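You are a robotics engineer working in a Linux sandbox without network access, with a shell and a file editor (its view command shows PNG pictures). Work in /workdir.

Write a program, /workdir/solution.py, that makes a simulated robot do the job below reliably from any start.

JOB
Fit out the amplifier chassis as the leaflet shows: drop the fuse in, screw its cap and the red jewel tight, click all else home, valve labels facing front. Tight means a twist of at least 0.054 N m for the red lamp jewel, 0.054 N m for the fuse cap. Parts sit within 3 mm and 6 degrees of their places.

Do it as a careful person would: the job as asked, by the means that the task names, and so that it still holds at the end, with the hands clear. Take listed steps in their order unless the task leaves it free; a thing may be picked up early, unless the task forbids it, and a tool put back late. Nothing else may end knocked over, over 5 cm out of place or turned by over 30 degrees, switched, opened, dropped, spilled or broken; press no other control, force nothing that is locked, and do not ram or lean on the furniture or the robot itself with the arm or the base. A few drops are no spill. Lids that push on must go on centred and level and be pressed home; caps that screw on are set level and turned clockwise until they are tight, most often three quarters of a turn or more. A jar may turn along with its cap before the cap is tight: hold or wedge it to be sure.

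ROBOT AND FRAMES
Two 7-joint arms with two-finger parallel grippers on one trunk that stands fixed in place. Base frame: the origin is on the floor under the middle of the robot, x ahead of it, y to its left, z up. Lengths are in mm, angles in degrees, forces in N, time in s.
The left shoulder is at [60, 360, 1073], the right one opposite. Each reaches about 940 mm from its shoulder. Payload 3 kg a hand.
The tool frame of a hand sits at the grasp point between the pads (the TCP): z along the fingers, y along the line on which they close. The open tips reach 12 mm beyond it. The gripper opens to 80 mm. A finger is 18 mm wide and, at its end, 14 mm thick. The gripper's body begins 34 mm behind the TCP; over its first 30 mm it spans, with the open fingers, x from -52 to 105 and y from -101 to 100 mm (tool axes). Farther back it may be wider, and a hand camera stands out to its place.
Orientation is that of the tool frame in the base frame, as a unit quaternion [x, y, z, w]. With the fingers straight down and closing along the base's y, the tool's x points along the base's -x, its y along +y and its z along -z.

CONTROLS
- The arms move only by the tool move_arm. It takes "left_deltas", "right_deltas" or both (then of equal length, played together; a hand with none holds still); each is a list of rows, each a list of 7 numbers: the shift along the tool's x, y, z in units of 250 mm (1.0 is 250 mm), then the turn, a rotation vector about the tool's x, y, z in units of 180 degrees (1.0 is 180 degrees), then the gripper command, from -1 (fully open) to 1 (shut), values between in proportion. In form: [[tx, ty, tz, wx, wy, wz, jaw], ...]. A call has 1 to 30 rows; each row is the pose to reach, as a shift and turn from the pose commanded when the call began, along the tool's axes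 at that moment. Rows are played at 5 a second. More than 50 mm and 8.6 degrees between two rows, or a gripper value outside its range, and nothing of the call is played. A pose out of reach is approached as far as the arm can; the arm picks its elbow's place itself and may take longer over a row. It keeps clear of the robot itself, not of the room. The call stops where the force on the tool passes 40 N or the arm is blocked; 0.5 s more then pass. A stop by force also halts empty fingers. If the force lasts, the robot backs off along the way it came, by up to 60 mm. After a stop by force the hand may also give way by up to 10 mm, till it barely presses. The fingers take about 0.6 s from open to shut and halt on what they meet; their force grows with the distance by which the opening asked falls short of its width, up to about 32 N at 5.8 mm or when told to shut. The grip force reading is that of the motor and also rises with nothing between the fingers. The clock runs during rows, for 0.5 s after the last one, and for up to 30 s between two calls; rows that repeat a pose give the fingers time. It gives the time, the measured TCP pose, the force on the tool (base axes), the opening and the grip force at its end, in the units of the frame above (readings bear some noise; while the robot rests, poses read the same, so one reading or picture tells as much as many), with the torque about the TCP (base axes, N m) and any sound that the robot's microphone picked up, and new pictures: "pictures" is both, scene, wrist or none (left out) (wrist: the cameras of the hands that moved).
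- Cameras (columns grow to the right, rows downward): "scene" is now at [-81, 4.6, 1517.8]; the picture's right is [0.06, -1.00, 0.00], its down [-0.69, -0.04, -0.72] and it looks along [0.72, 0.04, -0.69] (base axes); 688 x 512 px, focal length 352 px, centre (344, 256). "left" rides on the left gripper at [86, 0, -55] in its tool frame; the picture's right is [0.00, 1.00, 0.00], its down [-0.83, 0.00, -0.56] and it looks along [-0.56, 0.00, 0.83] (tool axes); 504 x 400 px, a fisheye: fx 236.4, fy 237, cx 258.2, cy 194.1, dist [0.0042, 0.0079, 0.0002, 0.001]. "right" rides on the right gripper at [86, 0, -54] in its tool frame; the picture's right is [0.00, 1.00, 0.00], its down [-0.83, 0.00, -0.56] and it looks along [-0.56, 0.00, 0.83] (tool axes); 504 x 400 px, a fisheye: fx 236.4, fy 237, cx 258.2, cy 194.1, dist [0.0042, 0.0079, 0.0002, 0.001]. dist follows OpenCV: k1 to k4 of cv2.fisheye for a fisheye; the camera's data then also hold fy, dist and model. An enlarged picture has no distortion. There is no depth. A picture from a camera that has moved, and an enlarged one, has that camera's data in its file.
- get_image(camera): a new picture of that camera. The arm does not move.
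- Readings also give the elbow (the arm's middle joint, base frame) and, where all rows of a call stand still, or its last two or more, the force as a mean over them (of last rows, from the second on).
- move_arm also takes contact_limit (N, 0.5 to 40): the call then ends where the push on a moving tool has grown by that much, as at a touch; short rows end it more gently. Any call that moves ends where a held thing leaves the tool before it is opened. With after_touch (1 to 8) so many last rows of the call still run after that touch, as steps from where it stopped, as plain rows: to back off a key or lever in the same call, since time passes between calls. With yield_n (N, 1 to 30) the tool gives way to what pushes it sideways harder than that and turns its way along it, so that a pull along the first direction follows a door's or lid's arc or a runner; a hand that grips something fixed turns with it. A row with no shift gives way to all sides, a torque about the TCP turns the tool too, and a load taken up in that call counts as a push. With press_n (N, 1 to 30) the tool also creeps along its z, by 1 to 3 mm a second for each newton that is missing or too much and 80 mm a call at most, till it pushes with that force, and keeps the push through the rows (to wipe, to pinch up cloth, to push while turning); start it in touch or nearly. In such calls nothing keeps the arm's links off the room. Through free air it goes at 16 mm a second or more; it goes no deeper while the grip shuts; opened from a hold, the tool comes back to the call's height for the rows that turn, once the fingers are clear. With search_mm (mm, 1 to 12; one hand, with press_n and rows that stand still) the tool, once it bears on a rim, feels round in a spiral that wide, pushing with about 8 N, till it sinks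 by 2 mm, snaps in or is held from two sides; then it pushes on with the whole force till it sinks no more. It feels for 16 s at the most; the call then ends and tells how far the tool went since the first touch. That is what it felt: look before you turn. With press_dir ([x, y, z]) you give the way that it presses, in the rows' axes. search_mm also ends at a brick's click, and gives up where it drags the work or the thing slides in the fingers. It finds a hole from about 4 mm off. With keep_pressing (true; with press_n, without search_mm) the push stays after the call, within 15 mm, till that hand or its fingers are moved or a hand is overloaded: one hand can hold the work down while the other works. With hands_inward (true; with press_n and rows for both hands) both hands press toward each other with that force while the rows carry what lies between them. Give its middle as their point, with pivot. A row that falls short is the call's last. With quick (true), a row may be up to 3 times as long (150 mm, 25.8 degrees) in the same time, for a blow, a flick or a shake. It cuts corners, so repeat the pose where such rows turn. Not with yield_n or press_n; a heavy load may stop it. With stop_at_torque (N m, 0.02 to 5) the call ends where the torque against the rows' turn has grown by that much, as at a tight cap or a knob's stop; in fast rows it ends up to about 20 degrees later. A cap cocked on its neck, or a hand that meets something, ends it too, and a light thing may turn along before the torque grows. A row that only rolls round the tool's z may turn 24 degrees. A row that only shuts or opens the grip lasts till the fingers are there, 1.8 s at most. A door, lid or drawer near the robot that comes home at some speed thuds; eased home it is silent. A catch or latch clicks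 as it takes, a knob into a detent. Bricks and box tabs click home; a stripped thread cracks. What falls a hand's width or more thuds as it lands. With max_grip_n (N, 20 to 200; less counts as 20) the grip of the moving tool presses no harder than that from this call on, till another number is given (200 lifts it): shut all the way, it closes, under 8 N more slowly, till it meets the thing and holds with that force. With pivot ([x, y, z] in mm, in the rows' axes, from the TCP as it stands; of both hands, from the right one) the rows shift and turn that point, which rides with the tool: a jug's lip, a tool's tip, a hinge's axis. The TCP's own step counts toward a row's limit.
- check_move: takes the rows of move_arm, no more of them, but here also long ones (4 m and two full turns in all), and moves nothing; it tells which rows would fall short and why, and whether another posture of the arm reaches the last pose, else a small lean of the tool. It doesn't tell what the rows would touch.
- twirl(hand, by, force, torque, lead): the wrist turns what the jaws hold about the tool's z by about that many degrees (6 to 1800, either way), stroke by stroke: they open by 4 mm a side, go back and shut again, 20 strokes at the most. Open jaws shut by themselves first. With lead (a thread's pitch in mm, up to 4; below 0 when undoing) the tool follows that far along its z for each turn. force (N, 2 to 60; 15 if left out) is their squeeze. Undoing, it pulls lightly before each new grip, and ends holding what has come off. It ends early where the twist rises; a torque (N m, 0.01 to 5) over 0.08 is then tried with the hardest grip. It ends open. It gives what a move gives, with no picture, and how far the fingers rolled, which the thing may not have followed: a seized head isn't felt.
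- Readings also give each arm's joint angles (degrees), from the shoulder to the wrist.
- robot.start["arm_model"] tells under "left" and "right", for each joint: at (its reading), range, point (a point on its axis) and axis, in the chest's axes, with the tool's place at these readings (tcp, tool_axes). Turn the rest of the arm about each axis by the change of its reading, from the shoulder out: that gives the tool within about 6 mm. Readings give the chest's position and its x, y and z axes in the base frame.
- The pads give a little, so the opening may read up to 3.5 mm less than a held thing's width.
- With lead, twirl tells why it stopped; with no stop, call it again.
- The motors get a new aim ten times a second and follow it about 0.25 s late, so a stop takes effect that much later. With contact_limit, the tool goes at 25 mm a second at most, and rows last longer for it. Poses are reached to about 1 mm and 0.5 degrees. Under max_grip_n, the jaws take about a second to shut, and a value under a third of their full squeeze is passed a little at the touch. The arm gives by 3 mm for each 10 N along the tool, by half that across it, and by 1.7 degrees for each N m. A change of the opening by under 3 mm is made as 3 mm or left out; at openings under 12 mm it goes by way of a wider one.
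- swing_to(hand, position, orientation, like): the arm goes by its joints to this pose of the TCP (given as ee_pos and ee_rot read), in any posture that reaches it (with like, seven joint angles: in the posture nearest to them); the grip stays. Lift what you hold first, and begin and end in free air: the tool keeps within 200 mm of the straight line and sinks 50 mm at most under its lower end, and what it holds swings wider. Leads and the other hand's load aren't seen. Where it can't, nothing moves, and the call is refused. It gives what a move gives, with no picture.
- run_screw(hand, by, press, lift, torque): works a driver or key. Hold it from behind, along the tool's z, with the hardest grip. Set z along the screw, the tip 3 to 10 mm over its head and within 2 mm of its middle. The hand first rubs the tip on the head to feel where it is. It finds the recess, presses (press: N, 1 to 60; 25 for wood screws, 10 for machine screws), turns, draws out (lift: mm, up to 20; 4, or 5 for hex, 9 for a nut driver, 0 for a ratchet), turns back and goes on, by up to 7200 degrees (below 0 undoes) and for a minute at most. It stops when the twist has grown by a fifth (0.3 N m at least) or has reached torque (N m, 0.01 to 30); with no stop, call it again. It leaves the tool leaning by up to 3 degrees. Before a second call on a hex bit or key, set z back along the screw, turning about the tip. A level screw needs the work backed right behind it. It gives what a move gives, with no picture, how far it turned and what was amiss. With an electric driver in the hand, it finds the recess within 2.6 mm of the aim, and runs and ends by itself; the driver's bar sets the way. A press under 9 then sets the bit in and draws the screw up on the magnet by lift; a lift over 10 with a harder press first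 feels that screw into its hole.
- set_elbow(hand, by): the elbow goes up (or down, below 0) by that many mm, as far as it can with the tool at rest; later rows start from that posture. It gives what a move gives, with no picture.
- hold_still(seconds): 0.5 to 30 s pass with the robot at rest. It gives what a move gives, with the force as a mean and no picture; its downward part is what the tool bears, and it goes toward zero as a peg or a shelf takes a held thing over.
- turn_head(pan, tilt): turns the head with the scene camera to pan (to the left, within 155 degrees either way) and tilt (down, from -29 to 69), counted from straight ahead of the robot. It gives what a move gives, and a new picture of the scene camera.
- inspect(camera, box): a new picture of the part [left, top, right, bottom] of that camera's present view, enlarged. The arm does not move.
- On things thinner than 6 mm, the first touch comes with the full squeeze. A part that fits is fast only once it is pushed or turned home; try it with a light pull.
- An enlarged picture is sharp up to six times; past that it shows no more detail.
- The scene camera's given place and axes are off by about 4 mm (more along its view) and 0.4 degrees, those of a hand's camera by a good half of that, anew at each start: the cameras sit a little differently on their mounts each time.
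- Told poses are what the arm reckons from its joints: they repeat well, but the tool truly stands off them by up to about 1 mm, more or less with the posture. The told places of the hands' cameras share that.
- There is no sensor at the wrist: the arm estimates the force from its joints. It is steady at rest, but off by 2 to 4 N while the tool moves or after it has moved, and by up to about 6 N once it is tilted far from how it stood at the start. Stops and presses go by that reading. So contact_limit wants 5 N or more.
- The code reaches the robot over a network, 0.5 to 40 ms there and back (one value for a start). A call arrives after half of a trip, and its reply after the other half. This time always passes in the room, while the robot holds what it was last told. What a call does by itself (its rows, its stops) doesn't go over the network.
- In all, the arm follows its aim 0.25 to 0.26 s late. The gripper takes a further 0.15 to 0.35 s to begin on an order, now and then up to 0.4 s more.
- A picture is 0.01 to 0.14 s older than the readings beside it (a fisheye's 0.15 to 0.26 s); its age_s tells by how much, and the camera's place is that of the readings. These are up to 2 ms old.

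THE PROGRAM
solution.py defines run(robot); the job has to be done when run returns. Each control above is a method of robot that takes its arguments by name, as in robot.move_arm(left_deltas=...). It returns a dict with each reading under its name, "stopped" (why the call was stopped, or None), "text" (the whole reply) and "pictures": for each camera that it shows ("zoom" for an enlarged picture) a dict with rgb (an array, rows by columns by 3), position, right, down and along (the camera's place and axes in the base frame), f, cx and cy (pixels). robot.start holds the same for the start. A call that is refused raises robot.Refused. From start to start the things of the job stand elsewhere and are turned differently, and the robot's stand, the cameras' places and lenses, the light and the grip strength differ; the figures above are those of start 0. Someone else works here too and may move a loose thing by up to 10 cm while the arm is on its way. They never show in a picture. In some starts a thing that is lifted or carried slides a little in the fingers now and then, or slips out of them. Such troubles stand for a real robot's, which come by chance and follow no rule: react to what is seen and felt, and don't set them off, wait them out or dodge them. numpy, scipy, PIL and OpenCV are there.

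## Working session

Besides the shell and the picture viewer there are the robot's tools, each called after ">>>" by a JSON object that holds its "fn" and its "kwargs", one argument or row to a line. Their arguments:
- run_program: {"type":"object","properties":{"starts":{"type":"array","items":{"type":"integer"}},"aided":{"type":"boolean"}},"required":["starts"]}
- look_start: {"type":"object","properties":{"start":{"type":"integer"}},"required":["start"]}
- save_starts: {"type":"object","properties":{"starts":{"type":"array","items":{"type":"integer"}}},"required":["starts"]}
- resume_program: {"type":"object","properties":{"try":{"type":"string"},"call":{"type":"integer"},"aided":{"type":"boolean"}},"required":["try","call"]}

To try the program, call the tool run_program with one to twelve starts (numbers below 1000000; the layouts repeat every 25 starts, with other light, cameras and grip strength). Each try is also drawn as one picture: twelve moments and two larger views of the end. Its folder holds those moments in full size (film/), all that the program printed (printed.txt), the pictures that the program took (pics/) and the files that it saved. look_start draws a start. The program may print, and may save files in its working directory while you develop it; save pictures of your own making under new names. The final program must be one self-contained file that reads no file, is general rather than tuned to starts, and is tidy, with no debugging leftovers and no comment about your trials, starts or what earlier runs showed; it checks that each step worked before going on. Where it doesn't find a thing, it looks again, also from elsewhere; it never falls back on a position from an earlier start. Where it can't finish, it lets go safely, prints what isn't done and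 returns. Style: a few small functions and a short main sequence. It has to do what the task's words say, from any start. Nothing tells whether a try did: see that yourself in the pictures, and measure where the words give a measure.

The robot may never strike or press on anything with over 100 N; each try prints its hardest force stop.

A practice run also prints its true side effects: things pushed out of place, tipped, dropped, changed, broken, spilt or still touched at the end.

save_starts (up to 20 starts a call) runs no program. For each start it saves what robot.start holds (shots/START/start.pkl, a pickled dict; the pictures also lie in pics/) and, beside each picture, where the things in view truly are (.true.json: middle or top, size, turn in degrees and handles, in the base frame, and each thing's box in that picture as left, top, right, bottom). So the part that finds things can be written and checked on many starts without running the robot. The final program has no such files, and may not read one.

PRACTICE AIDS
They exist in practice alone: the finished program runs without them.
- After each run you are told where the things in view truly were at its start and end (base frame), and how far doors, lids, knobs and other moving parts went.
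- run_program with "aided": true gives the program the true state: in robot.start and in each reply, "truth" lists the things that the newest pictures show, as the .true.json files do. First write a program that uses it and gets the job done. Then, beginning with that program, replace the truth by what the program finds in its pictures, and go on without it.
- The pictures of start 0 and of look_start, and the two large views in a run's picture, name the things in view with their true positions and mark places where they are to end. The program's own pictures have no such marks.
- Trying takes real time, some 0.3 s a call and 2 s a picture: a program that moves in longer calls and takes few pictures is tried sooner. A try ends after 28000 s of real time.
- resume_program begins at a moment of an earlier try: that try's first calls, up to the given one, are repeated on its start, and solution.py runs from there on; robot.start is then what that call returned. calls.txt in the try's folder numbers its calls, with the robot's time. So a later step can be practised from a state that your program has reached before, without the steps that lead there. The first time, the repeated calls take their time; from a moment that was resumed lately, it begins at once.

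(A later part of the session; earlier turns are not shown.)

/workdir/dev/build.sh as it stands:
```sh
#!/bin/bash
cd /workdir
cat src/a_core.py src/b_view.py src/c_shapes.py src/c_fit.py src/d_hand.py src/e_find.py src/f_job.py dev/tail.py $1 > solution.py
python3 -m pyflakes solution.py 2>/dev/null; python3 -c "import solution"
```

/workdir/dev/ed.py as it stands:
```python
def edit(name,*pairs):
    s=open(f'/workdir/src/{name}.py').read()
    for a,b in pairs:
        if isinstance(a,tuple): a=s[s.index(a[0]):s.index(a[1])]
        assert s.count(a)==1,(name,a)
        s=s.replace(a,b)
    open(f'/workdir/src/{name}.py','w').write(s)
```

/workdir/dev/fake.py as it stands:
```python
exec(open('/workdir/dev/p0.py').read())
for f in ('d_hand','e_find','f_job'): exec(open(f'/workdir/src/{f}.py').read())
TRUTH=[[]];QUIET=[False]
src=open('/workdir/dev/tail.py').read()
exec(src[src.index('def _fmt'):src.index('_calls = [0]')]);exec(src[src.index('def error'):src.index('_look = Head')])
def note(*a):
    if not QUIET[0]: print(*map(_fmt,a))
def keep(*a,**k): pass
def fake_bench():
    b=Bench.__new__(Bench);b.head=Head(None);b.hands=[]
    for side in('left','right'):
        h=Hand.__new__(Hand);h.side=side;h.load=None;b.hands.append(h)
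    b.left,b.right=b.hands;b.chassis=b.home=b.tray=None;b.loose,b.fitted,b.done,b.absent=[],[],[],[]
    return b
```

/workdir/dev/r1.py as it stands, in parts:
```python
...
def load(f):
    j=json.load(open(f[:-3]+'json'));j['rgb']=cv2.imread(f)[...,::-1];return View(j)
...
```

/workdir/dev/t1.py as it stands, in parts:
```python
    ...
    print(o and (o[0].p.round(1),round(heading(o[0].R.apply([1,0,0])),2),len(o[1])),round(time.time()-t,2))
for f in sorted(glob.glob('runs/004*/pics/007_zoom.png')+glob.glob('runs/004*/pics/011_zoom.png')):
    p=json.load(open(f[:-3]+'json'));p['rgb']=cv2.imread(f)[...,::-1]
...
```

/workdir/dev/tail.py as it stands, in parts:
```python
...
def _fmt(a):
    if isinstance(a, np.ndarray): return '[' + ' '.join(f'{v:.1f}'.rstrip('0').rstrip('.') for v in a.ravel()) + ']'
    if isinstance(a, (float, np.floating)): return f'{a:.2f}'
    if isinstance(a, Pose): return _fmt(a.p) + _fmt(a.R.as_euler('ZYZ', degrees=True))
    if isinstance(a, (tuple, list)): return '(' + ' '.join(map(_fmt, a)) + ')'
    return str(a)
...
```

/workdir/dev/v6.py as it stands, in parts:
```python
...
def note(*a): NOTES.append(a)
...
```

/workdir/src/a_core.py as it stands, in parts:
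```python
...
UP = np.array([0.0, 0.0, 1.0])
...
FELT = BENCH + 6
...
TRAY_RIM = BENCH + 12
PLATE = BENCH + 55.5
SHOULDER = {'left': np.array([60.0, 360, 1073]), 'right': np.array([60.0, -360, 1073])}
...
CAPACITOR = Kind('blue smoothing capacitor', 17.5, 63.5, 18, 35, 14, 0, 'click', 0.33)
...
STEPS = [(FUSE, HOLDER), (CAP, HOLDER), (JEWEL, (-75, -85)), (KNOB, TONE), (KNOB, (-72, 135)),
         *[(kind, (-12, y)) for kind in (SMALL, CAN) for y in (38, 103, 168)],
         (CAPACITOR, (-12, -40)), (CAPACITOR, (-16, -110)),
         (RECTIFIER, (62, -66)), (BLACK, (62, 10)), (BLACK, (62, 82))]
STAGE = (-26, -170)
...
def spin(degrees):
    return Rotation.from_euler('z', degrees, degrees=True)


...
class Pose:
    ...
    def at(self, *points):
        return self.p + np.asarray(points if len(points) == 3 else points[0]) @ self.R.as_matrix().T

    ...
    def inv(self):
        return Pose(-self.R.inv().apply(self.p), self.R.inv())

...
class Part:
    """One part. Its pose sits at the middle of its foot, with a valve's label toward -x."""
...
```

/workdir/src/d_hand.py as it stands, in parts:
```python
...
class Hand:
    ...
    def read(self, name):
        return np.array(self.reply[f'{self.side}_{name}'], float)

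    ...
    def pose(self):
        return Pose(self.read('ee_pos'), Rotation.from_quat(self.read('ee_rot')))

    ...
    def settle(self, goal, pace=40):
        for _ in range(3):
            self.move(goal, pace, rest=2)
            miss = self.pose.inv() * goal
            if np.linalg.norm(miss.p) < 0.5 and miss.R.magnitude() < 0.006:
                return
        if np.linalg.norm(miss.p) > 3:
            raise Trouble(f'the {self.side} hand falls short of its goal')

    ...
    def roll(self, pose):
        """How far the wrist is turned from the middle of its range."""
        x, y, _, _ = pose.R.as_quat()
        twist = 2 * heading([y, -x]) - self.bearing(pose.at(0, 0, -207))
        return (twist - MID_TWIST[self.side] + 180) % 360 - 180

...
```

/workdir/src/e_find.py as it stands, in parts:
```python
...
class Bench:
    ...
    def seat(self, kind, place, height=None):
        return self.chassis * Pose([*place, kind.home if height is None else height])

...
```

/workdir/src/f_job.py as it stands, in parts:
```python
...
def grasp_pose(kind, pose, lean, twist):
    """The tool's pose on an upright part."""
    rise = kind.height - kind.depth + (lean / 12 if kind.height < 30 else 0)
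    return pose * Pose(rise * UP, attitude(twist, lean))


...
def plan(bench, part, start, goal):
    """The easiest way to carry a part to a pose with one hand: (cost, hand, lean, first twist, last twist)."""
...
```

View /workdir/dev/a.png

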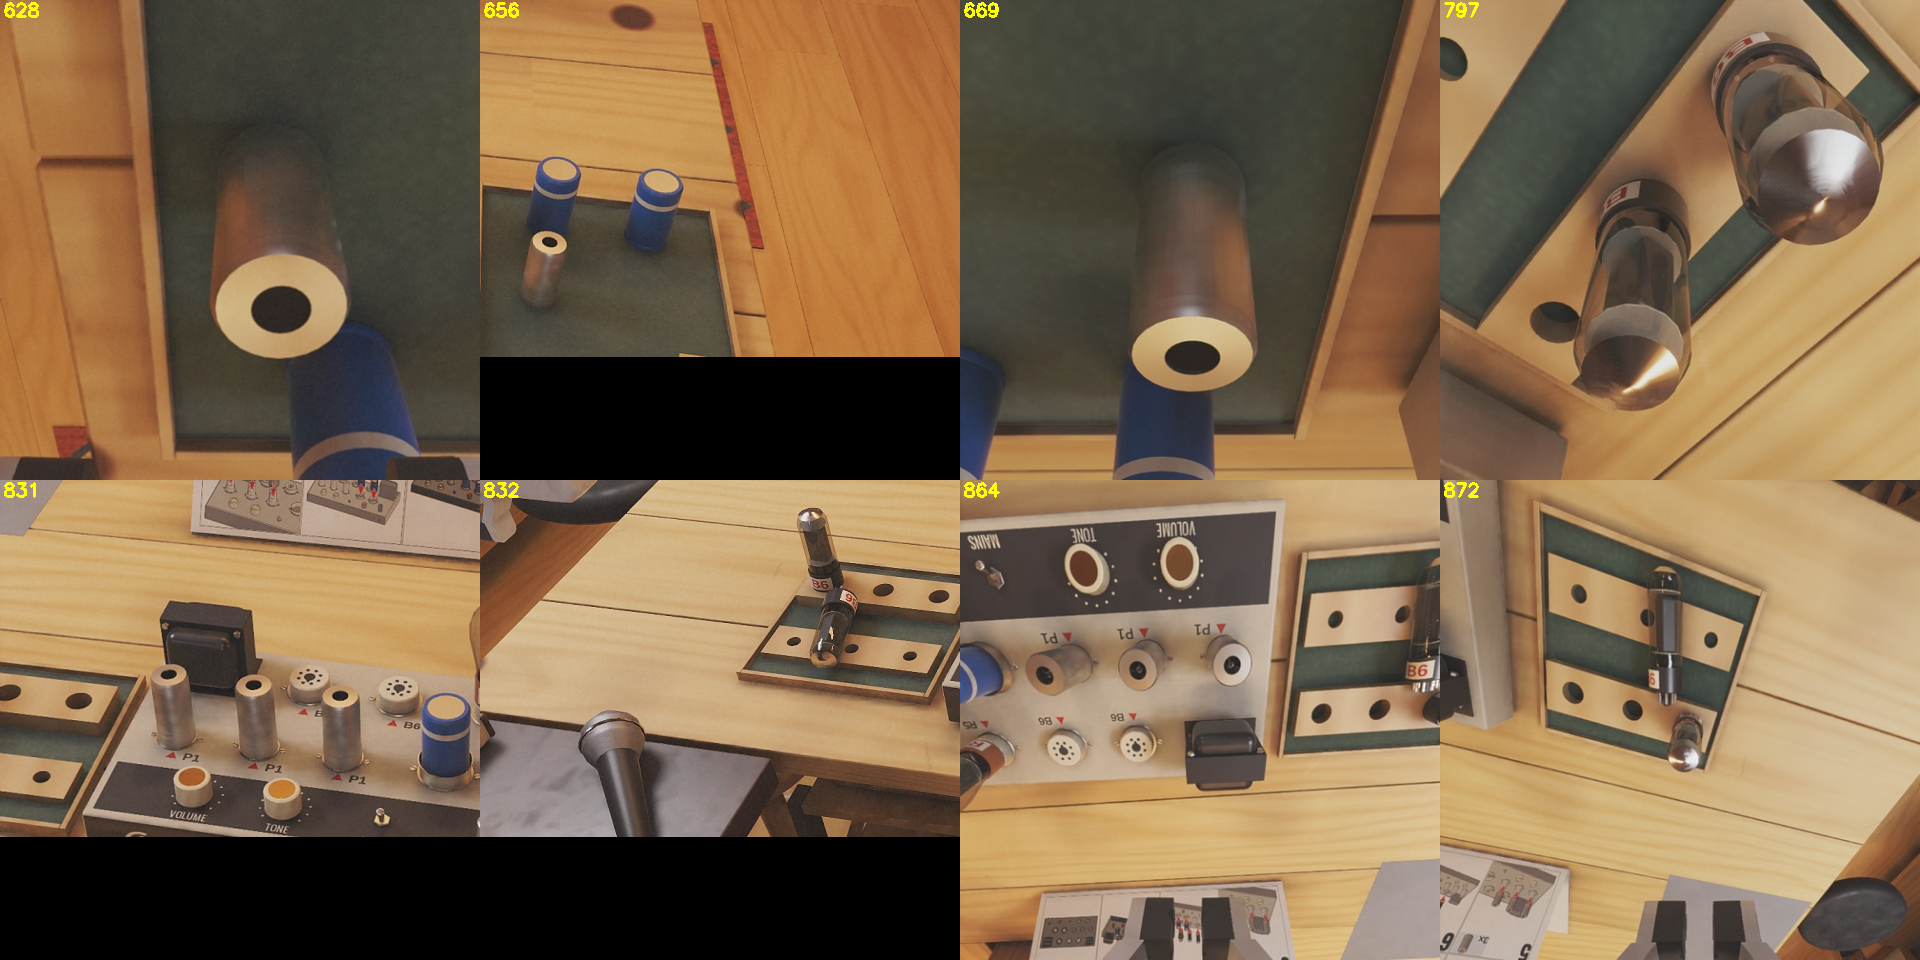

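```bash
cd /workdir; ls runs/042_start117/pics | grep png | sort -n | sed 's/_zoom.png//' | tr '\n' ' ' | cut -c1-900; echo; cat > dev/w2.py <<'E'
exec(open('/workdir/dev/fake.py').read())
b=fake_bench()
b.chassis=Pose([735,172,PLATE]);b.tray=Pose([812,-172,TRAY_RIM],spin(1));b.home=Pose([907,172,PLATE])
b.fitted=STEPS[:11]
b.loose=[Part(CAPACITOR,Pose([887,-132,FELT])),Part(CAPACITOR,Pose([888,-212,FELT]))]
for part in b.loose:
  for goal in (b.seat(*STEPS[11]),b.seat(CAPACITOR,STAGE,0)):
    c,h,lean,f,l=plan(b,part,part.pose,goal); g=grasp_pose(CAPACITOR,part.pose,lean,f)
    def m(pose):
        arm = pose.at(0, 0, -207) - SHOULDER[h.side]
        return round(np.hypot(arm @ pose.axis, np.linalg.norm(np.cross(arm, pose.axis)) - 88),1)
    print(c,h.side,lean,f,l,[m(g+z*UP) for z in (0,35,68,100,150,200)],h.roll(g))
E
python3 dev/w2.py; grep -h -A3 "plan.*capacitor" runs/0*_start17/notes.txt | tail -12 | cut -c1-160
```

```text
000_left.png 000_right.png 000_scene.png 001_left.png 003_right.png 015_scene.png 016 022 038 057 074 093 111 131 147 162 166 171 175 186 189 191 197_scene.png 198 203 207 208 209 210 211 213 214 215 216 222 234 235 242 248 258 259 268 317 322 335 336 345 393 397 411 412 421 427 440 457 471 472 480 484 495 496 504 507 512 524 525 533 536 541 554 555 562 565 576 587 588 597 604 618 633 647 648 657 666 676 694 704 705 712 722 743 757_scene.png 758 763 768 769 770 771 772 773 774 775 776 782 803 817_scene.png 818 822 825 826 827 828 829 830 831 832 833 838 859 872_scene.png 873 878 883 884 885 886 887 888 889 890 891 897 916 931_scene.png 932 936 941 942 943 944 945 946 947 948 949 955 969_scene.png 970 973 978 979 980 981 982 983 984 985 986 992 1007_scene.png 1008 1013 1018 1019 1020 1021 1022 1023 1024 1025 1026 1031 1043 1044 1051 1054 1059 1074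 1075 1082 1085 1091 1105 1106 1113 1116 1

57.00226774794155 right 24 16 0 [np.float64(705.0), np.float64(699.5), np.float64(695.9), np.float64(693.8), np.float64(693.6), np.float64(697.0)] -44.3494316634262
57.00226774794155 right 24 16 0 [np.float64(705.0), np.float64(699.5), np.float64(695.9), np.float64(693.8), np.float64(693.6), np.float64(697.0)] -44.3494316634262
48.0 right 24 0 0 [np.float64(689.6), np.float64(684.0), np.float64(680.3), np.float64(678.3), np.float64(678.1), np.float64(681.6)] -56.25354811494705
48.0 right 24 0 0 [np.float64(689.6), np.float64(684.0), np.float64(680.3), np.float64(678.3), np.float64(678.1), np.float64(681.6)] -56.25354811494705
#643 plan blue smoothing capacitor 49.60 right 24 16 0
#657 grip blue smoothing capacitor right 24 16 [34.7] [1.5 -1.6 -0.1]
#665 held  [-0.6 0.3 -0.5] 0 0.00
#670 touch blue smoothing capacitor [0.4 -0.1 8.4]
--
#674 plan blue smoothing capacitor 48.00 right 24 0 0
#684 grip blue smoothing capacitor right 24 0 [35] [0.3 -1 1.2]
#692 held  [-0.7 0.3 -0.6] 1 0.00
#697 touch blue smoothing capacitor [0.3 0.2 9]
```

View /workdir/runs/042_start117/film.png

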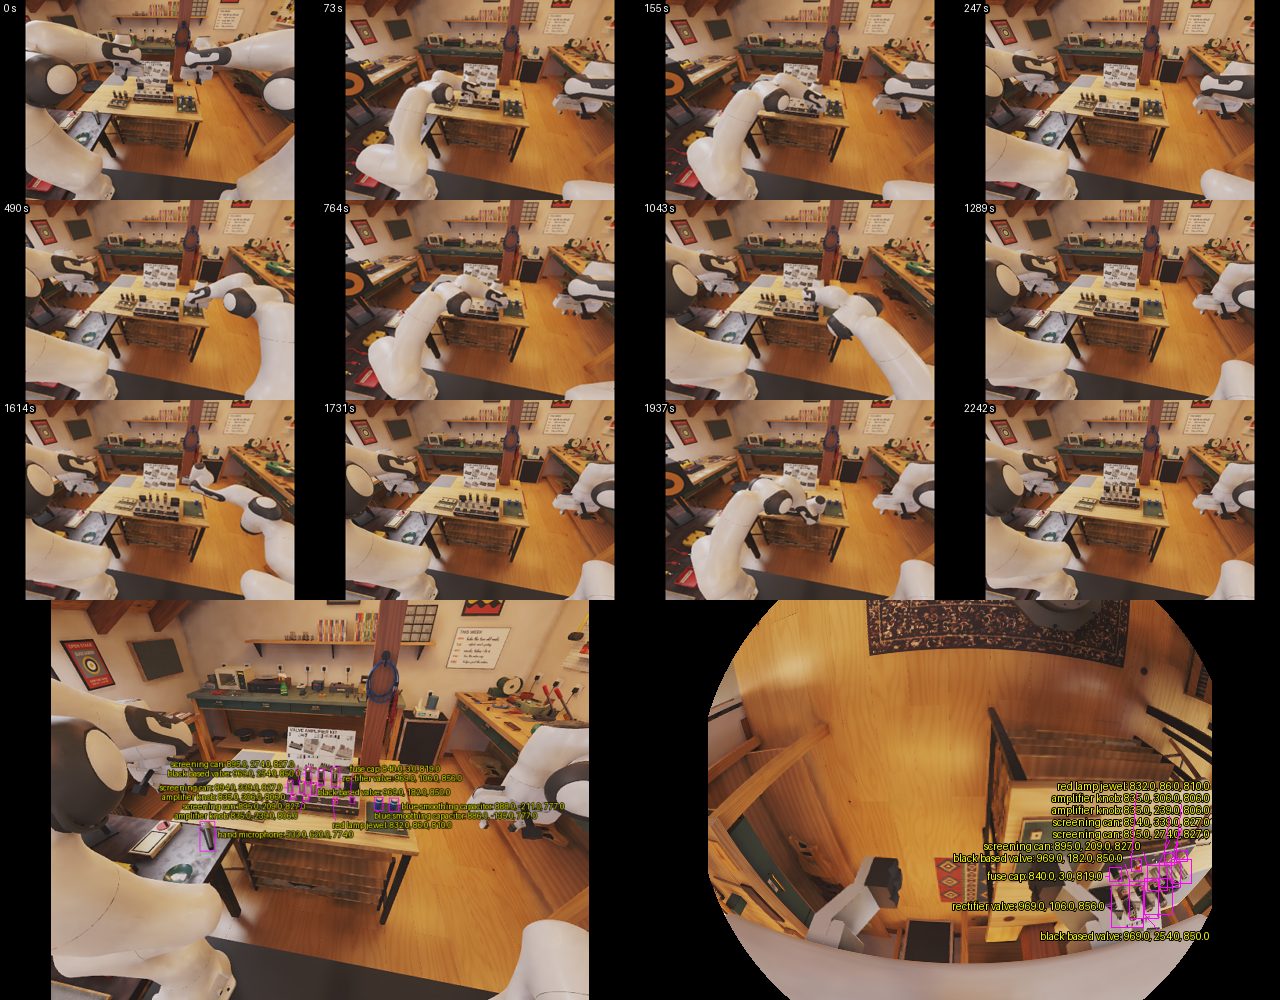

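```bash
cd /workdir; python3 - <<'E'
exec(open('dev/ed.py').read())
edit('d_hand',("""        if np.linalg.norm(miss.p) > 3:
""","""        note('unsettled', self.side, goal, self.pose, self.read('joint angles'), self.read('elbow'))
        if np.linalg.norm(miss.p) > 3:
"""))
E
cat > dev/w3.py <<'E'

_free = free_hands; _n = [0]
def free_hands(bench):
    _n[0] += 1
    if _n[0] == 2: raise KeyError('enough')
    _free(bench)
E
dev/build.sh dev/w3.py
```

```text
(no output)
```

>>> {"fn": "run_program", "kwargs": {
  "starts": [117],
  "aided": true
}}

```text
start 117: the program ran to its end; ended at 1753 s after 1081 calls; force stops 7, the hardest at 40 N; side effects: none; picture: runs/043_start117/film.png
truly, at the start (base frame, mm): small valve middle [741.0, 579.0, 776.0], turned -94.0 degrees; small valve middle [736.0, 517.0, 776.0], turned -94.0 degrees; small valve middle [731.0, 455.0, 776.0], turned -94.0 degrees; black based valve middle [826.0, 572.0, 802.0], turned -94.0 degrees; black based valve middle [821.0, 511.0, 802.0], turned -94.0 degrees; rectifier valve middle [816.0, 449.0, 808.0], turned -94.0 degrees; screening can middle [819.0, -108.0, 776.0], turned -89.0 degrees; screening can middle [820.0, -172.0, 776.0], turned -89.0 degrees; screening can middle [821.0, -236.0, 776.0], turned -89.0 degrees; blue smoothing capacitor middle [887.0, -132.0, 777.0], turned -89.0 degrees; blue smoothing capacitor middle [888.0, -212.0, 777.0], turned -89.0 degrees; amplifier knob middle [726.0, -105.0, 754.0], turned -89.0 degrees; amplifier knob middle [772.0, -151.0, 754.0], turned -89.0 degrees; red lamp jewel middle [724.0, -177.0, 758.0], turned -89.0 degrees; fuse cap middle [772.0, -203.0, 758.0], turned -89.0 degrees; chassis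 parts tray middle [812.0, -172.0, 749.0], turned -89.0 degrees
truly, at the end (base frame, mm): small valve middle [908.0, 338.0, 824.0], turned -91.0 degrees; small valve middle [908.0, 273.0, 824.0], turned -90.0 degrees; small valve middle [908.0, 208.0, 824.0], turned -90.0 degrees; black based valve middle [982.0, 252.0, 850.0], turned -90.0 degrees; black based valve middle [981.0, 180.0, 850.0], turned -90.0 degrees; rectifier valve middle [981.0, 104.0, 856.0], turned -89.0 degrees; screening can middle [907.0, 208.0, 827.0], turned -138.0 degrees; screening can middle [907.0, 273.0, 827.0], turned -89.0 degrees; screening can middle [908.0, 338.0, 827.0], turned -89.0 degrees; blue smoothing capacitor middle [907.0, 130.0, 827.0], turned -89.0 degrees; blue smoothing capacitor middle [903.0, 60.0, 827.0], turned -89.0 degrees; amplifier knob middle [847.0, 238.0, 806.0], turned -122.0 degrees; amplifier knob middle [848.0, 305.0, 806.0], turned -89.0 degrees; red lamp jewel middle [844.0, 85.0, 810.0], turned -85.0 degrees; fuse cap middle [851.0, 2.0, 819.0], turned -87.0 degrees; hand microphone middle [533.0, 620.0, 774.0], turned 94.0 degrees
```

```bash
cd /workdir; grep -A60 -m1 "plan.*capacitor" runs/043_start117/notes.txt | cut -c1-260 | grep -v found; grep -c unsettled runs/043_start117/notes.txt
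```

```text
#668 plan blue smoothing capacitor 64.00 right 32 0 0
#672 unsettled left [450 600 1080][-0 180 0] [449.4 600 1080.3][90.2 179.8 89.8] [-26.6 -16 -4.7 134.7 -1.7 61.2 -30] [50.1 362.8 1399]
#677 unsettled right [890 -131.9 859.5][0 148 0] [889.7 -132.3 859.7][0.1 147.7 0.3] [38.9 70 -37.6 60.9 39.6 28.7 2.5] [340.2 -199 1120.1]
#678 located blue smoothing capacitor 0.68 [-3 0.2 0] 0.00 (err [-0 0.3 0.8] 0 -0.00)
#683 grip blue smoothing capacitor right [35] [-0.5 0 -0.6]
#691 held  0.57 0.57 [-0 1 0.4] (err [0.7 0.2 0.5] 0 -0.00)
#692 seat 0.37 [0.2 -0.4 0]
#696 unsettled right [717.1 130.1 860.3][0.1 148.1 0.1] [716.5 129.8 860.6][-0.7 148.3 -0.6] [71.1 67.8 -47.2 73 33.1 31.5 30.5] [219.1 -82.9 1141]
#697 touch blue smoothing capacitor [0.5 0.2 5.9] [0.3 1.1 -0.6]
#698    > move_arm heard: snap
#698 in blue smoothing capacitor True [0.7 0.6 -0.4] [-4.9 -6.5 29.4] [35]
#701 proud blue smoothing capacitor 0.49 [-0 0.4 -0.6] (err [0.3 -0.1 -0.4] 0 -0.00)
#701 plan blue smoothing capacitor 48.00 right 24 0 0
#707 unsettled right [891.3 -212.3 859.5][0 156 0] [891.2 -211.8 859.4][0.7 156.1 0.4] [30.8 66.3 -33.5 61.3 37.4 37.6 -4.4] [356 -237.1 1137.1]
#708 located blue smoothing capacitor 0.73 [-3.4 0.4 0] 0.00 (err [-0.1 0.1 0.8] 0 -0.00)
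#713 unsettled right [887.9 -211.9 791.5][0 156 0] [887.4 -212 791.1][-0.9 155.9 -0.8] [29.3 73.1 -31.1 58.4 37.4 32.9 -3.2] [363.1 -239.3 1097]
#714 grip blue smoothing capacitor right [35] [-1 1.3 -0.7]
#721 unsettled right [712.5 61.1 889.7][-1.2 155.9 -0.8] [711.6 61.2 889.1][-0.4 155.5 -0.2] [68.8 55.4 -43.7 85.4 32.4 33.3 21.2] [219 -106.1 1203]
#722 held  0.58 0.61 [-0 0.2 0.2] (err [1 -0.7 -0.1] 0 -0.00)
#723 seat 0.37 [-0.6 -0.2 0]
#727 unsettled right [711.9 60.7 860.5][-1.2 155.9 -0.8] [712.5 60.6 860.8][-0.7 156 -0.4] [67.2 57.9 -41.7 84.3 32.9 31.9 21.2] [226.8 -104 1189.1]
#728 touch blue smoothing capacitor [1.3 -0.3 6.9] [0.9 1 -4.5]
#729    > move_arm heard: snap
#729 in blue smoothing capacitor True [1.8 -0.3 -0.5] [-3.9 -6.5 29.7] [35]
#732 proud blue smoothing capacitor 0.47 [0 0 -0.2] (err [-0.8 -0.2 0] 0 -0.00)
#732 plan rectifier valve 1.97 left 0 0 0
#741 unsettled left [816.3 450.9 919][-4.5 180 0] [815.9 450.7 919.3][-137.4 179.8 -132.6] [-9.5 48.8 4.1 67 -3.4 64.3 -10] [349 403.1 1218.8]
#742 located rectifier valve 0.35 [0.6 -1.6 0] -0.50 (err [1 0.2 0.5] 0 -1.05)
#747 unsettled left [817 449.2 851][-5 180 0] [816.5 448.6 850.8][-2.5 179.7 2.5] [-9.3 53.9 3.9 68.5 -3.7 57.4 -10.1] [360.9 403 1192.9]
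#748 grip rectifier valve left [38.5] [-0.4 -0.2 0.6]
#755 unsettled left [790.7 104.2 948.1][20.7 179.6 21] [790.6 103.7 948.4][18.2 179.6 18.7] [15.7 50.7 6.3 59.7 -5.5 69.5 21.1] [343 271.2 1210.2]
#756 held  0.44 0.44 [0.2 -0.2 -0] (err [1.2 -0.1 -0.2] 0 -0.46)
#757 seat 0.47 [-0.2 0.4 0]
#761 touch rectifier valve [-0.5 -0 10.9] [1.7 0.8 3.1]
#762    > move_arm heard: snap
#762 in rectifier valve True [1.9 -0.5 -0.4] [-6.5 1.4 31.3] [38.4]
#763 front 1.25 (err [-1.2 1 0.5] 1 0.98)
#766 proud rectifier valve 0.36 [0 0 1.4] (err [-1.2 1 1.9] 1 -0.27)
#766 plan black based valve 9.60 left 0 -48 -48
#772 unsettled left [821.7 513 906.5][-54.1 180 0] [822.2 513.4 906.6][-117.1 179.9 -62.9] [-17.1 54.6 9.9 59.3 -8.6 66.9 -62.2] [355 435.9 1190]
#773 located black based valve 0.37 [-0.8 -2 0] 1.50 (err [-0.1 0 0.2] 0 -0.56)
#777 grip black based valve left [30.2] [-0.1 -1.3 -0.2]
#784 unsettled left [791.4 180.9 931.6][-138.5 179.7 -90.3] [792.2 180.6 932.2][-147.6 179.6 -99.7] [5.6 46.8 12.2 69.5 -9.5 65 -29.8] [342.8 314.9 1229.9]
#785 held  0.46 0.46 [-0.4 0 0.2] (err [-0.3 0.3 1.1] 1 0.00)
#786 seat 0.44 [0.2 0.4 0]
#790 unsettled left [792 181.3 902.4][-138.5 179.7 -90.3] [791.8 180.8 902.4][-140.6 179.7 -92.5] [5.7 48.6 11.9 70.8 -9.9 61.7 -29.7] [347 314 1220.9]
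#791 touch black based valve [0.4 -0.5 10.4] [-0.4 -1.1 1.9]
#792    > move_arm heard: snap
#792 in black based valve True [1.2 -1.5 -0.7] [-7.4 2.2 29] [30.2]
#793 front 0.75 (err [-1.4 1 0.2] 1 0.48)
#796 proud black based valve 0.45 [0.4 0.4 2] (err [-1 1.4 2.2] 1 -0.27)
#796 plan black based valve 16.00 left 8 0 0
#801 unsettled left [825.9 575.4 906.5][-4.8 172 0] [825.3 575.3 905.8][-6.6 172.3 -1.9] [-17.4 52.9 1.9 63.6 1.8 56.5 -22] [348.9 448.1 1198]
#802 located black based valve 0.47 [-0.5 -2.5 0] -0.25 (err [-0.6 0.8 0.2] 0 -1.10)
#807 unsettled left [825.4 572.8 834.5][-5.1 172 0] [825.6 573 834.9][-5.8 171.8 -0.6] [-17.3 58.6 2 64.2 1.8 49.7 -22.7] [359 450.1 1167]
#808 grip black based valve left [30.4] [-0.7 -0.2 -0.1]
#815 held  0.56 0.57 [0 0.2 0.2] (err [-0.5 0.8 0.7] 0 0.46)
#816 seat 0.46 [-0.6 0.4 0]
#820 unsettled left [791.3 252.9 902.6][-1.7 171.8 -0.6] [791.8 253.6 903][-3.1 172 -1.8] [6.1 40.2 2.8 86.8 -3.5 45 9.2] [325 327 1261]
#821 touch black based valve [0.2 -0.4 10.2] [0.4 -0.8 0]
#822    > move_arm heard: snap
119
```

```bash
cd /workdir; cat > dev/n2c.py <<'E'
import sys,glob,os
run=sys.argv[1]
z=sorted(int(os.path.basename(f).split('_')[0]) for f in glob.glob(run+'/pics/*_zoom.png'))
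L=[l.split() for l in open(run+'/calls.txt') if l[0].isdigit()]
c=[int(l[0]) for l in L if l[-1]=='inspect']
print(len(z),len(c),{n:c[z.index(int(n))] for n in sys.argv[2:]})
E
python3 dev/n2c.py runs/042_start117 712 722 743 782 803 955; python3 dev/n2c.py runs/042_start102 628 797 815 843; sed -n '676,712p' runs/042_start117/calls.txt | tr '\n' ';' | sed 's/ s / /g'; cat runs/042_start117/pics/722_zoom.json | head -c 900
```

```text
252 252 {'712': 656, '722': 665, '743': 686, '782': 725, '803': 746, '955': 895}
257 257 {'628': 574, '797': 740, '815': 758, '843': 786}
676 1116.7 move_arm;677 1117.5 move_arm;678 1118.2 move_arm;679 1119.7 hold_still;680 1121.3 hold_still;681 1122.0 move_arm;682 1123.4 move_arm;683 1124.9 move_arm;684 1126.1 move_arm;685 1127.2 move_arm;686 1127.3 inspect;687 1128.5 move_arm;688 1129.7 move_arm;689 1130.8 move_arm;690 1133.4 move_arm;691 1135.3 move_arm;692 1137.1 move_arm;693 1138.6 move_arm;694 1140.0 move_arm;695 1141.7 move_arm;696 1143.5 move_arm;697 1144.8 move_arm;698 1146.0 move_arm;699 1147.1 move_arm;700 1148.2 turn_head;701 1149.3 inspect;702 1151.3 move_arm;703 1153.3 move_arm;704 1154.4 move_arm;705 1155.6 move_arm;706 1155.6 inspect;707 1157.7 move_arm;708 1159.6 move_arm;709 1160.8 move_arm;710 1161.9 move_arm;711 1161.9 inspect;712 1162.2 inspect;{"position": [787.8, -130.3, 861.1], "right": [-0.0026, 1.0, 0.001], "down": [0.4014, 0.0002, 0.9159], "along": [0.9159, 0.0028, -0.4014], "f": 483.4, "cx": 261.4, "cy": 426.7, "age_s": 0.183}
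```

```bash
cd /workdir; sed -n '664,680p' runs/042_start117/calls.txt | tr '\n' ';' | sed 's/ s / /g'; cat > dev/w4.py <<'E'

def dev_run(robot):
    r = robot.start
    print({k: v for k, v in r.items() if k.startswith('right') or k in ('stopped', 'text')})
    bench = Bench(robot); hand = bench.right; hand.opening = 0
    print(_fmt(hand.pose))
    for lean in (24, 32):
      for tw in (0, 16, 32):
        for z in (0, 50, 100):
            goal = grasp_pose(CAPACITOR, Pose([722, 131, PLATE + z]), lean, tw)
            s = hand.pose.inv() * goal
            r = robot.check_move(right_deltas=[[*(s.p / 250), *(s.R.as_rotvec() / np.pi), 1]])
            arm = goal.at(0, 0, -207) - SHOULDER['right']
            print(lean, tw, z, round(np.hypot(arm @ goal.axis, np.linalg.norm(np.cross(arm, goal.axis)) - 88)), r['text'][:200].replace('\n', ' | '))
E
dev/build.sh dev/w4.py
```

```text
664 1102.5 move_arm;665 1102.5 inspect;666 1103.5 move_arm;667 1105.8 move_arm;668 1107.0 move_arm;669 1108.3 move_arm;670 1109.6 move_arm;671 1111.3 move_arm;672 1112.6 move_arm;673 1113.8 move_arm;674 1115.2 move_arm;675 1116.0 move_arm;676 1116.7 move_arm;677 1117.5 move_arm;678 1118.2 move_arm;679 1119.7 hold_still;680 1121.3 hold_still;
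```

>>> {"fn": "resume_program", "kwargs": {
  "try": "042_start117",
  "call": 678,
  "aided": true
}}

```text
start 117: the program ran to its end; ended at 1121 s after 22 calls; force stops 0; side effects: kit chassis was pushed out of place; kit capacitor is still touched; picture: runs/044_start117/film.png
truly, at the start (base frame, mm): small valve middle [741.0, 579.0, 776.0], turned -94.0 degrees; small valve middle [736.0, 517.0, 776.0], turned -94.0 degrees; small valve middle [731.0, 455.0, 776.0], turned -94.0 degrees; black based valve middle [826.0, 572.0, 802.0], turned -94.0 degrees; black based valve middle [821.0, 511.0, 802.0], turned -94.0 degrees; rectifier valve middle [816.0, 449.0, 808.0], turned -94.0 degrees; screening can middle [819.0, -108.0, 776.0], turned -89.0 degrees; screening can middle [820.0, -172.0, 776.0], turned -89.0 degrees; screening can middle [821.0, -236.0, 776.0], turned -89.0 degrees; blue smoothing capacitor middle [887.0, -132.0, 777.0], turned -89.0 degrees; blue smoothing capacitor middle [888.0, -212.0, 777.0], turned -89.0 degrees; amplifier knob middle [726.0, -105.0, 754.0], turned -89.0 degrees; amplifier knob middle [772.0, -151.0, 754.0], turned -89.0 degrees; red lamp jewel middle [724.0, -177.0, 758.0], turned -89.0 degrees; fuse cap middle [772.0, -203.0, 758.0], turned -89.0 degrees; chassis parts tray middle [812.0, -172.0, 749.0], turned -89.0 degrees
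truly, at the end (base frame, mm): black based valve middle [826.0, 573.0, 802.0], turned -95.0 degrees; black based valve middle [821.0, 511.0, 802.0], turned -95.0 degrees; rectifier valve middle [816.0, 449.0, 808.0], turned -95.0 degrees; screening can middle [720.0, 209.0, 827.0], turned -138.0 degrees; screening can middle [720.0, 274.0, 827.0], turned -90.0 degrees; screening can middle [720.0, 339.0, 827.0], turned -90.0 degrees; blue smoothing capacitor middle [811.0, -15.0, 916.0], turned -90.0 degrees; blue smoothing capacitor middle [887.0, -211.0, 777.0], turned -89.0 degrees; amplifier knob middle [660.0, 239.0, 806.0], turned -122.0 degrees; amplifier knob middle [660.0, 306.0, 806.0], turned -89.0 degrees; red lamp jewel middle [656.0, 86.0, 810.0], turned -86.0 degrees; fuse cap middle [663.0, 3.0, 819.0], turned -85.0 degrees; chassis parts tray middle [812.0, -172.0, 749.0], turned -89.0 degrees; amplifier chassis middle [732.0, 171.0, 803.0], turned -90.0 degrees; hand microphone middle [533.0, 620.0, 774.0], turned 94.0 degrees; pick dish middle [330.0, 620.0, 765.0], turned 90.0 degrees
he shoulder); short by 174.0 mm and 18.0 degrees; another posture of the arm reaches the last pose)
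24 16 100 665 right hand would fall short: row 1 (row 1: joint 1 at its end (1 is at the shoulder); short by 170.0 mm and 18.0 degrees; another posture of the arm reaches the last pose)
24 32 0 665 right hand would fall short: row 1 (row 1: joint 1 at its end (1 is at the shoulder); short by 189.0 mm and 33.0 degrees; another posture of the arm reaches the last pose)
24 32 50 660 right hand would fall short: row 1 (row 1: joint 1 at its end (1 is at the shoulder); short by 172.0 mm and 33.0 degrees; another posture of the arm reaches the last pose)
24 32 100 660 right hand would fall short: row 1 (row 1: joint 1 at its end (1 is at the shoulder); short by 168.0 mm and 33.0 degrees; another posture of the arm reaches the last pose)
32 0 0 664 right hand would fall short: row 1 (row 1: joint 1 at its end (1 is at the shoulder); short by 182.0 mm and 0.0 degrees; another posture of the arm reaches the last pose)
32 0 50 659 right hand would fall short: row 1 (row 1: joint 1 at its end (1 is at the shoulder); short by 174.0 mm and 0.0 degrees; another posture of the arm reaches the last pose)
32 0 100 658 right hand would fall short: row 1 (row 1: joint 1 at its end (1 is at the shoulder); short by 170.0 mm and 0.0 degrees; another posture of the arm reaches the last pose)
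32 16 0 653 right hand would fall short: row 1 (row 1: joint 1 at its end (1 is at the shoulder); short by 189.0 mm and 16.0 degrees; another posture of the arm reaches the last pose)
32 16 50 647 right hand would fall short: row 1 (row 1: joint 1 at its end (1 is at the shoulder); short by 172.0 mm and 16.0 degrees; another posture of the arm reaches the last pose)
32 16 100 646 right hand would fall short: row 1 (row 1: joint 1 at its end (1 is at the shoulder); short by 168.0 mm and 16.0 degrees; another posture of the arm reaches the last pose)
32 32 0 648 right hand would fall short: row 1 (row 1: joint 1 at its end (1 is at the shoulder); short by 181.0 mm and 30.0 degrees; another posture of the arm reaches the last pose)
32 32 50 642 right hand would fall short: row 1 (row 1: joint 1 at its end (1 is at the shoulder); short by 165.0 mm and 30.0 degrees; another posture of the arm reaches the last pose)
32 32 100 640 right hand would fall short: row 1 (row 1: joint 1 at its end (1 is at the shoulder); short by 161.0 mm and 30.0 degrees; another posture of the arm reaches the last pose)
```

```bash
cd /workdir; head -3 runs/044_start117/printed.txt | cut -c1-1500; python3 - <<'E'
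import pickle,glob,numpy as np
np.set_printoptions(precision=2,suppress=True,linewidth=200)
s=pickle.load(open(glob.glob('shots/*/start.pkl')[0],'rb'))
for side in ('left','right'):
    m=s['arm_model'][side]; print(side,{k:v for k,v in m.items() if k!='joints'} if isinstance(m,dict) else '')
    for j in (m['joints'] if isinstance(m,dict) and 'joints' in m else m): print('  ',j)
E
```

```text
{'stopped': None, 'text': "time_s: 1118.2\nleft_ee_pos: [450.3, 600.7, 1080.4]\nleft_ee_rot: [0.001, 1.0, 0.0, 0.001]\nleft_wrist_force: [-1.4, -0.5, 0.5]\nleft_wrist_torque: [0.04, 0.0, 0.04]\nleft_opening: 43.5\nleft_grip_force: 0.1\nleft_joint angles: [-26.9, -15.8, -4.5, 134.4, -1.4, 61.2, -30.7]\nleft_elbow: [50.9, 363.3, 1399.0]\nright_ee_pos: [810.5, -15.1, 930.5]\nright_ee_rot: [0.005, 0.961, -0.001, 0.278]\nright_wrist_force: [1.1, 0.6, -0.4]\nright_wrist_torque: [-0.34, 0.19, 0.18]\nright_opening: 35.0\nright_grip_force: 29.7\nright_joint angles: [163.7, -90.4, -88.2, 73.6, -118.8, 74.9, 61.3]\nright_elbow: [386.1, -369.0, 1072.9]\nright hand out of reach, approached as far as the arm can: row 1 (row 1: joint 1 at its end (1 is at the shoulder); short by 34.0 mm and 0.0 degrees)\nright joints allow a turn about the tool's z of: [50.0, -270.0]\nchest position: [-0.1, -0.1, 1073.1]\nchest axes: [[1.0, 0.0, 0.0], [0.0, 1.0, 0.0], [0.0, 0.0, 1.0]]\nhead pan, tilt: [9.9, 38.1]", 'right_ee_pos': [810.5, -15.1, 930.5], 'right_ee_rot': [0.005, 0.961, -0.001, 0.278], 'right_wrist_force': [1.1, 0.6, -0.4], 'right_wrist_torque': [-0.34, 0.19, 0.18], 'right_opening': 35.0, 'right_grip_force': 29.7, 'right_joint angles': [163.7, -90.4, -88.2, 73.6, -118.8, 74.9, 61.3], 'right_elbow': [386.1, -369.0, 1072.9], 'right hand out of reach, approached as far as the arm can': 'row 1 (row 1: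 joint 1 at its end (1 is at the shoulder); short by 34.0 mm and 0.0 degrees)', "right joints allo
[810.7 -15.2 930.4][-0.5 147.7 0.1]
24 0 0 678 right hand would fall short: row 1 (row 1: joint 1 at its end (1 is at the shoulder); short by 192.0 mm and 8.0 degrees; another posture of the arm reaches the last pose)
left {'at': [9.66, -16.83, 8.35, 132.84, 2.68, 63.77, 16.48], 'range': [[-164.0, 164.0], [-99.0, 99.0], [-164.0, 164.0], [6.0, 174.0], [-164.0, 164.0], [-33.0, 179.0], [-209.0, 119.0]], 'point': [[60.0, 360.0, 0.0], [60.0, 360.0, 0.0], [-30.2, 375.3, 302.5], [44.8, 350.4, 326.1], [409.1, 238.7, 230.8], [409.1, 238.7, 230.8], [493.6, 213.7, 123.9]], 'axis': [[0.0, 0.0, -1.0], [0.1678, 0.9858, 0.0], [0.2854, -0.0486, -0.9572], [0.3031, 0.952, 0.0421], [-0.8607, 0.2545, 0.4409], [0.2836, 0.9589, 0.0001], [-0.0012, 0.0003, 1.0]], 'slides': [False, False, False, False, False, False, False], 'tcp': [493.7, 213.7, 23.9], 'tool_axes': [[-1.0, -0.0002, -0.0012], [-0.0002, 1.0, -0.0003], [0.0012, -0.0003, -1.0]]}
   at
   range
   point
   axis
   slides
   tcp
   tool_axes
right {'at': [21.51, -6.84, 5.52, 129.94, 0.84, 56.96, 26.52], 'range': [[-164.0, 164.0], [-99.0, 99.0], [-164.0, 164.0], [6.0, 174.0], [-164.0, 164.0], [-33.0, 179.0], [-209.0, 119.0]], 'point': [[60.0, -360.0, 0.0], [60.0, -360.0, 0.0], [25.0, -373.8, 313.8], [97.9, -336.5, 323.5], [425.4, -171.5, 182.7], [425.4, -171.5, 182.7], [503.9, -132.2, 75.6]], 'axis': [[0.0, 0.0, 1.0], [-0.3667, 0.9303, 0.0], [-0.1108, -0.0437, 0.9929], [-0.4539, 0.891, -0.0115], [0.749, 0.3745, -0.5465], [-0.4468, 0.8946, 0.0008], [-0.0017, 0.0, -1.0]], 'slides': [False, False, False, False, False, False, False], 'tcp': [503.8, -132.2, -24.4], 'tool_axes': [[-1.0, -0.0002, 0.0017], [-0.0003, 1.0, 0.0], [-0.0017, 0.0, -1.0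]]}
   at
   range
   point
   axis
   slides
   tcp
   tool_axes
```

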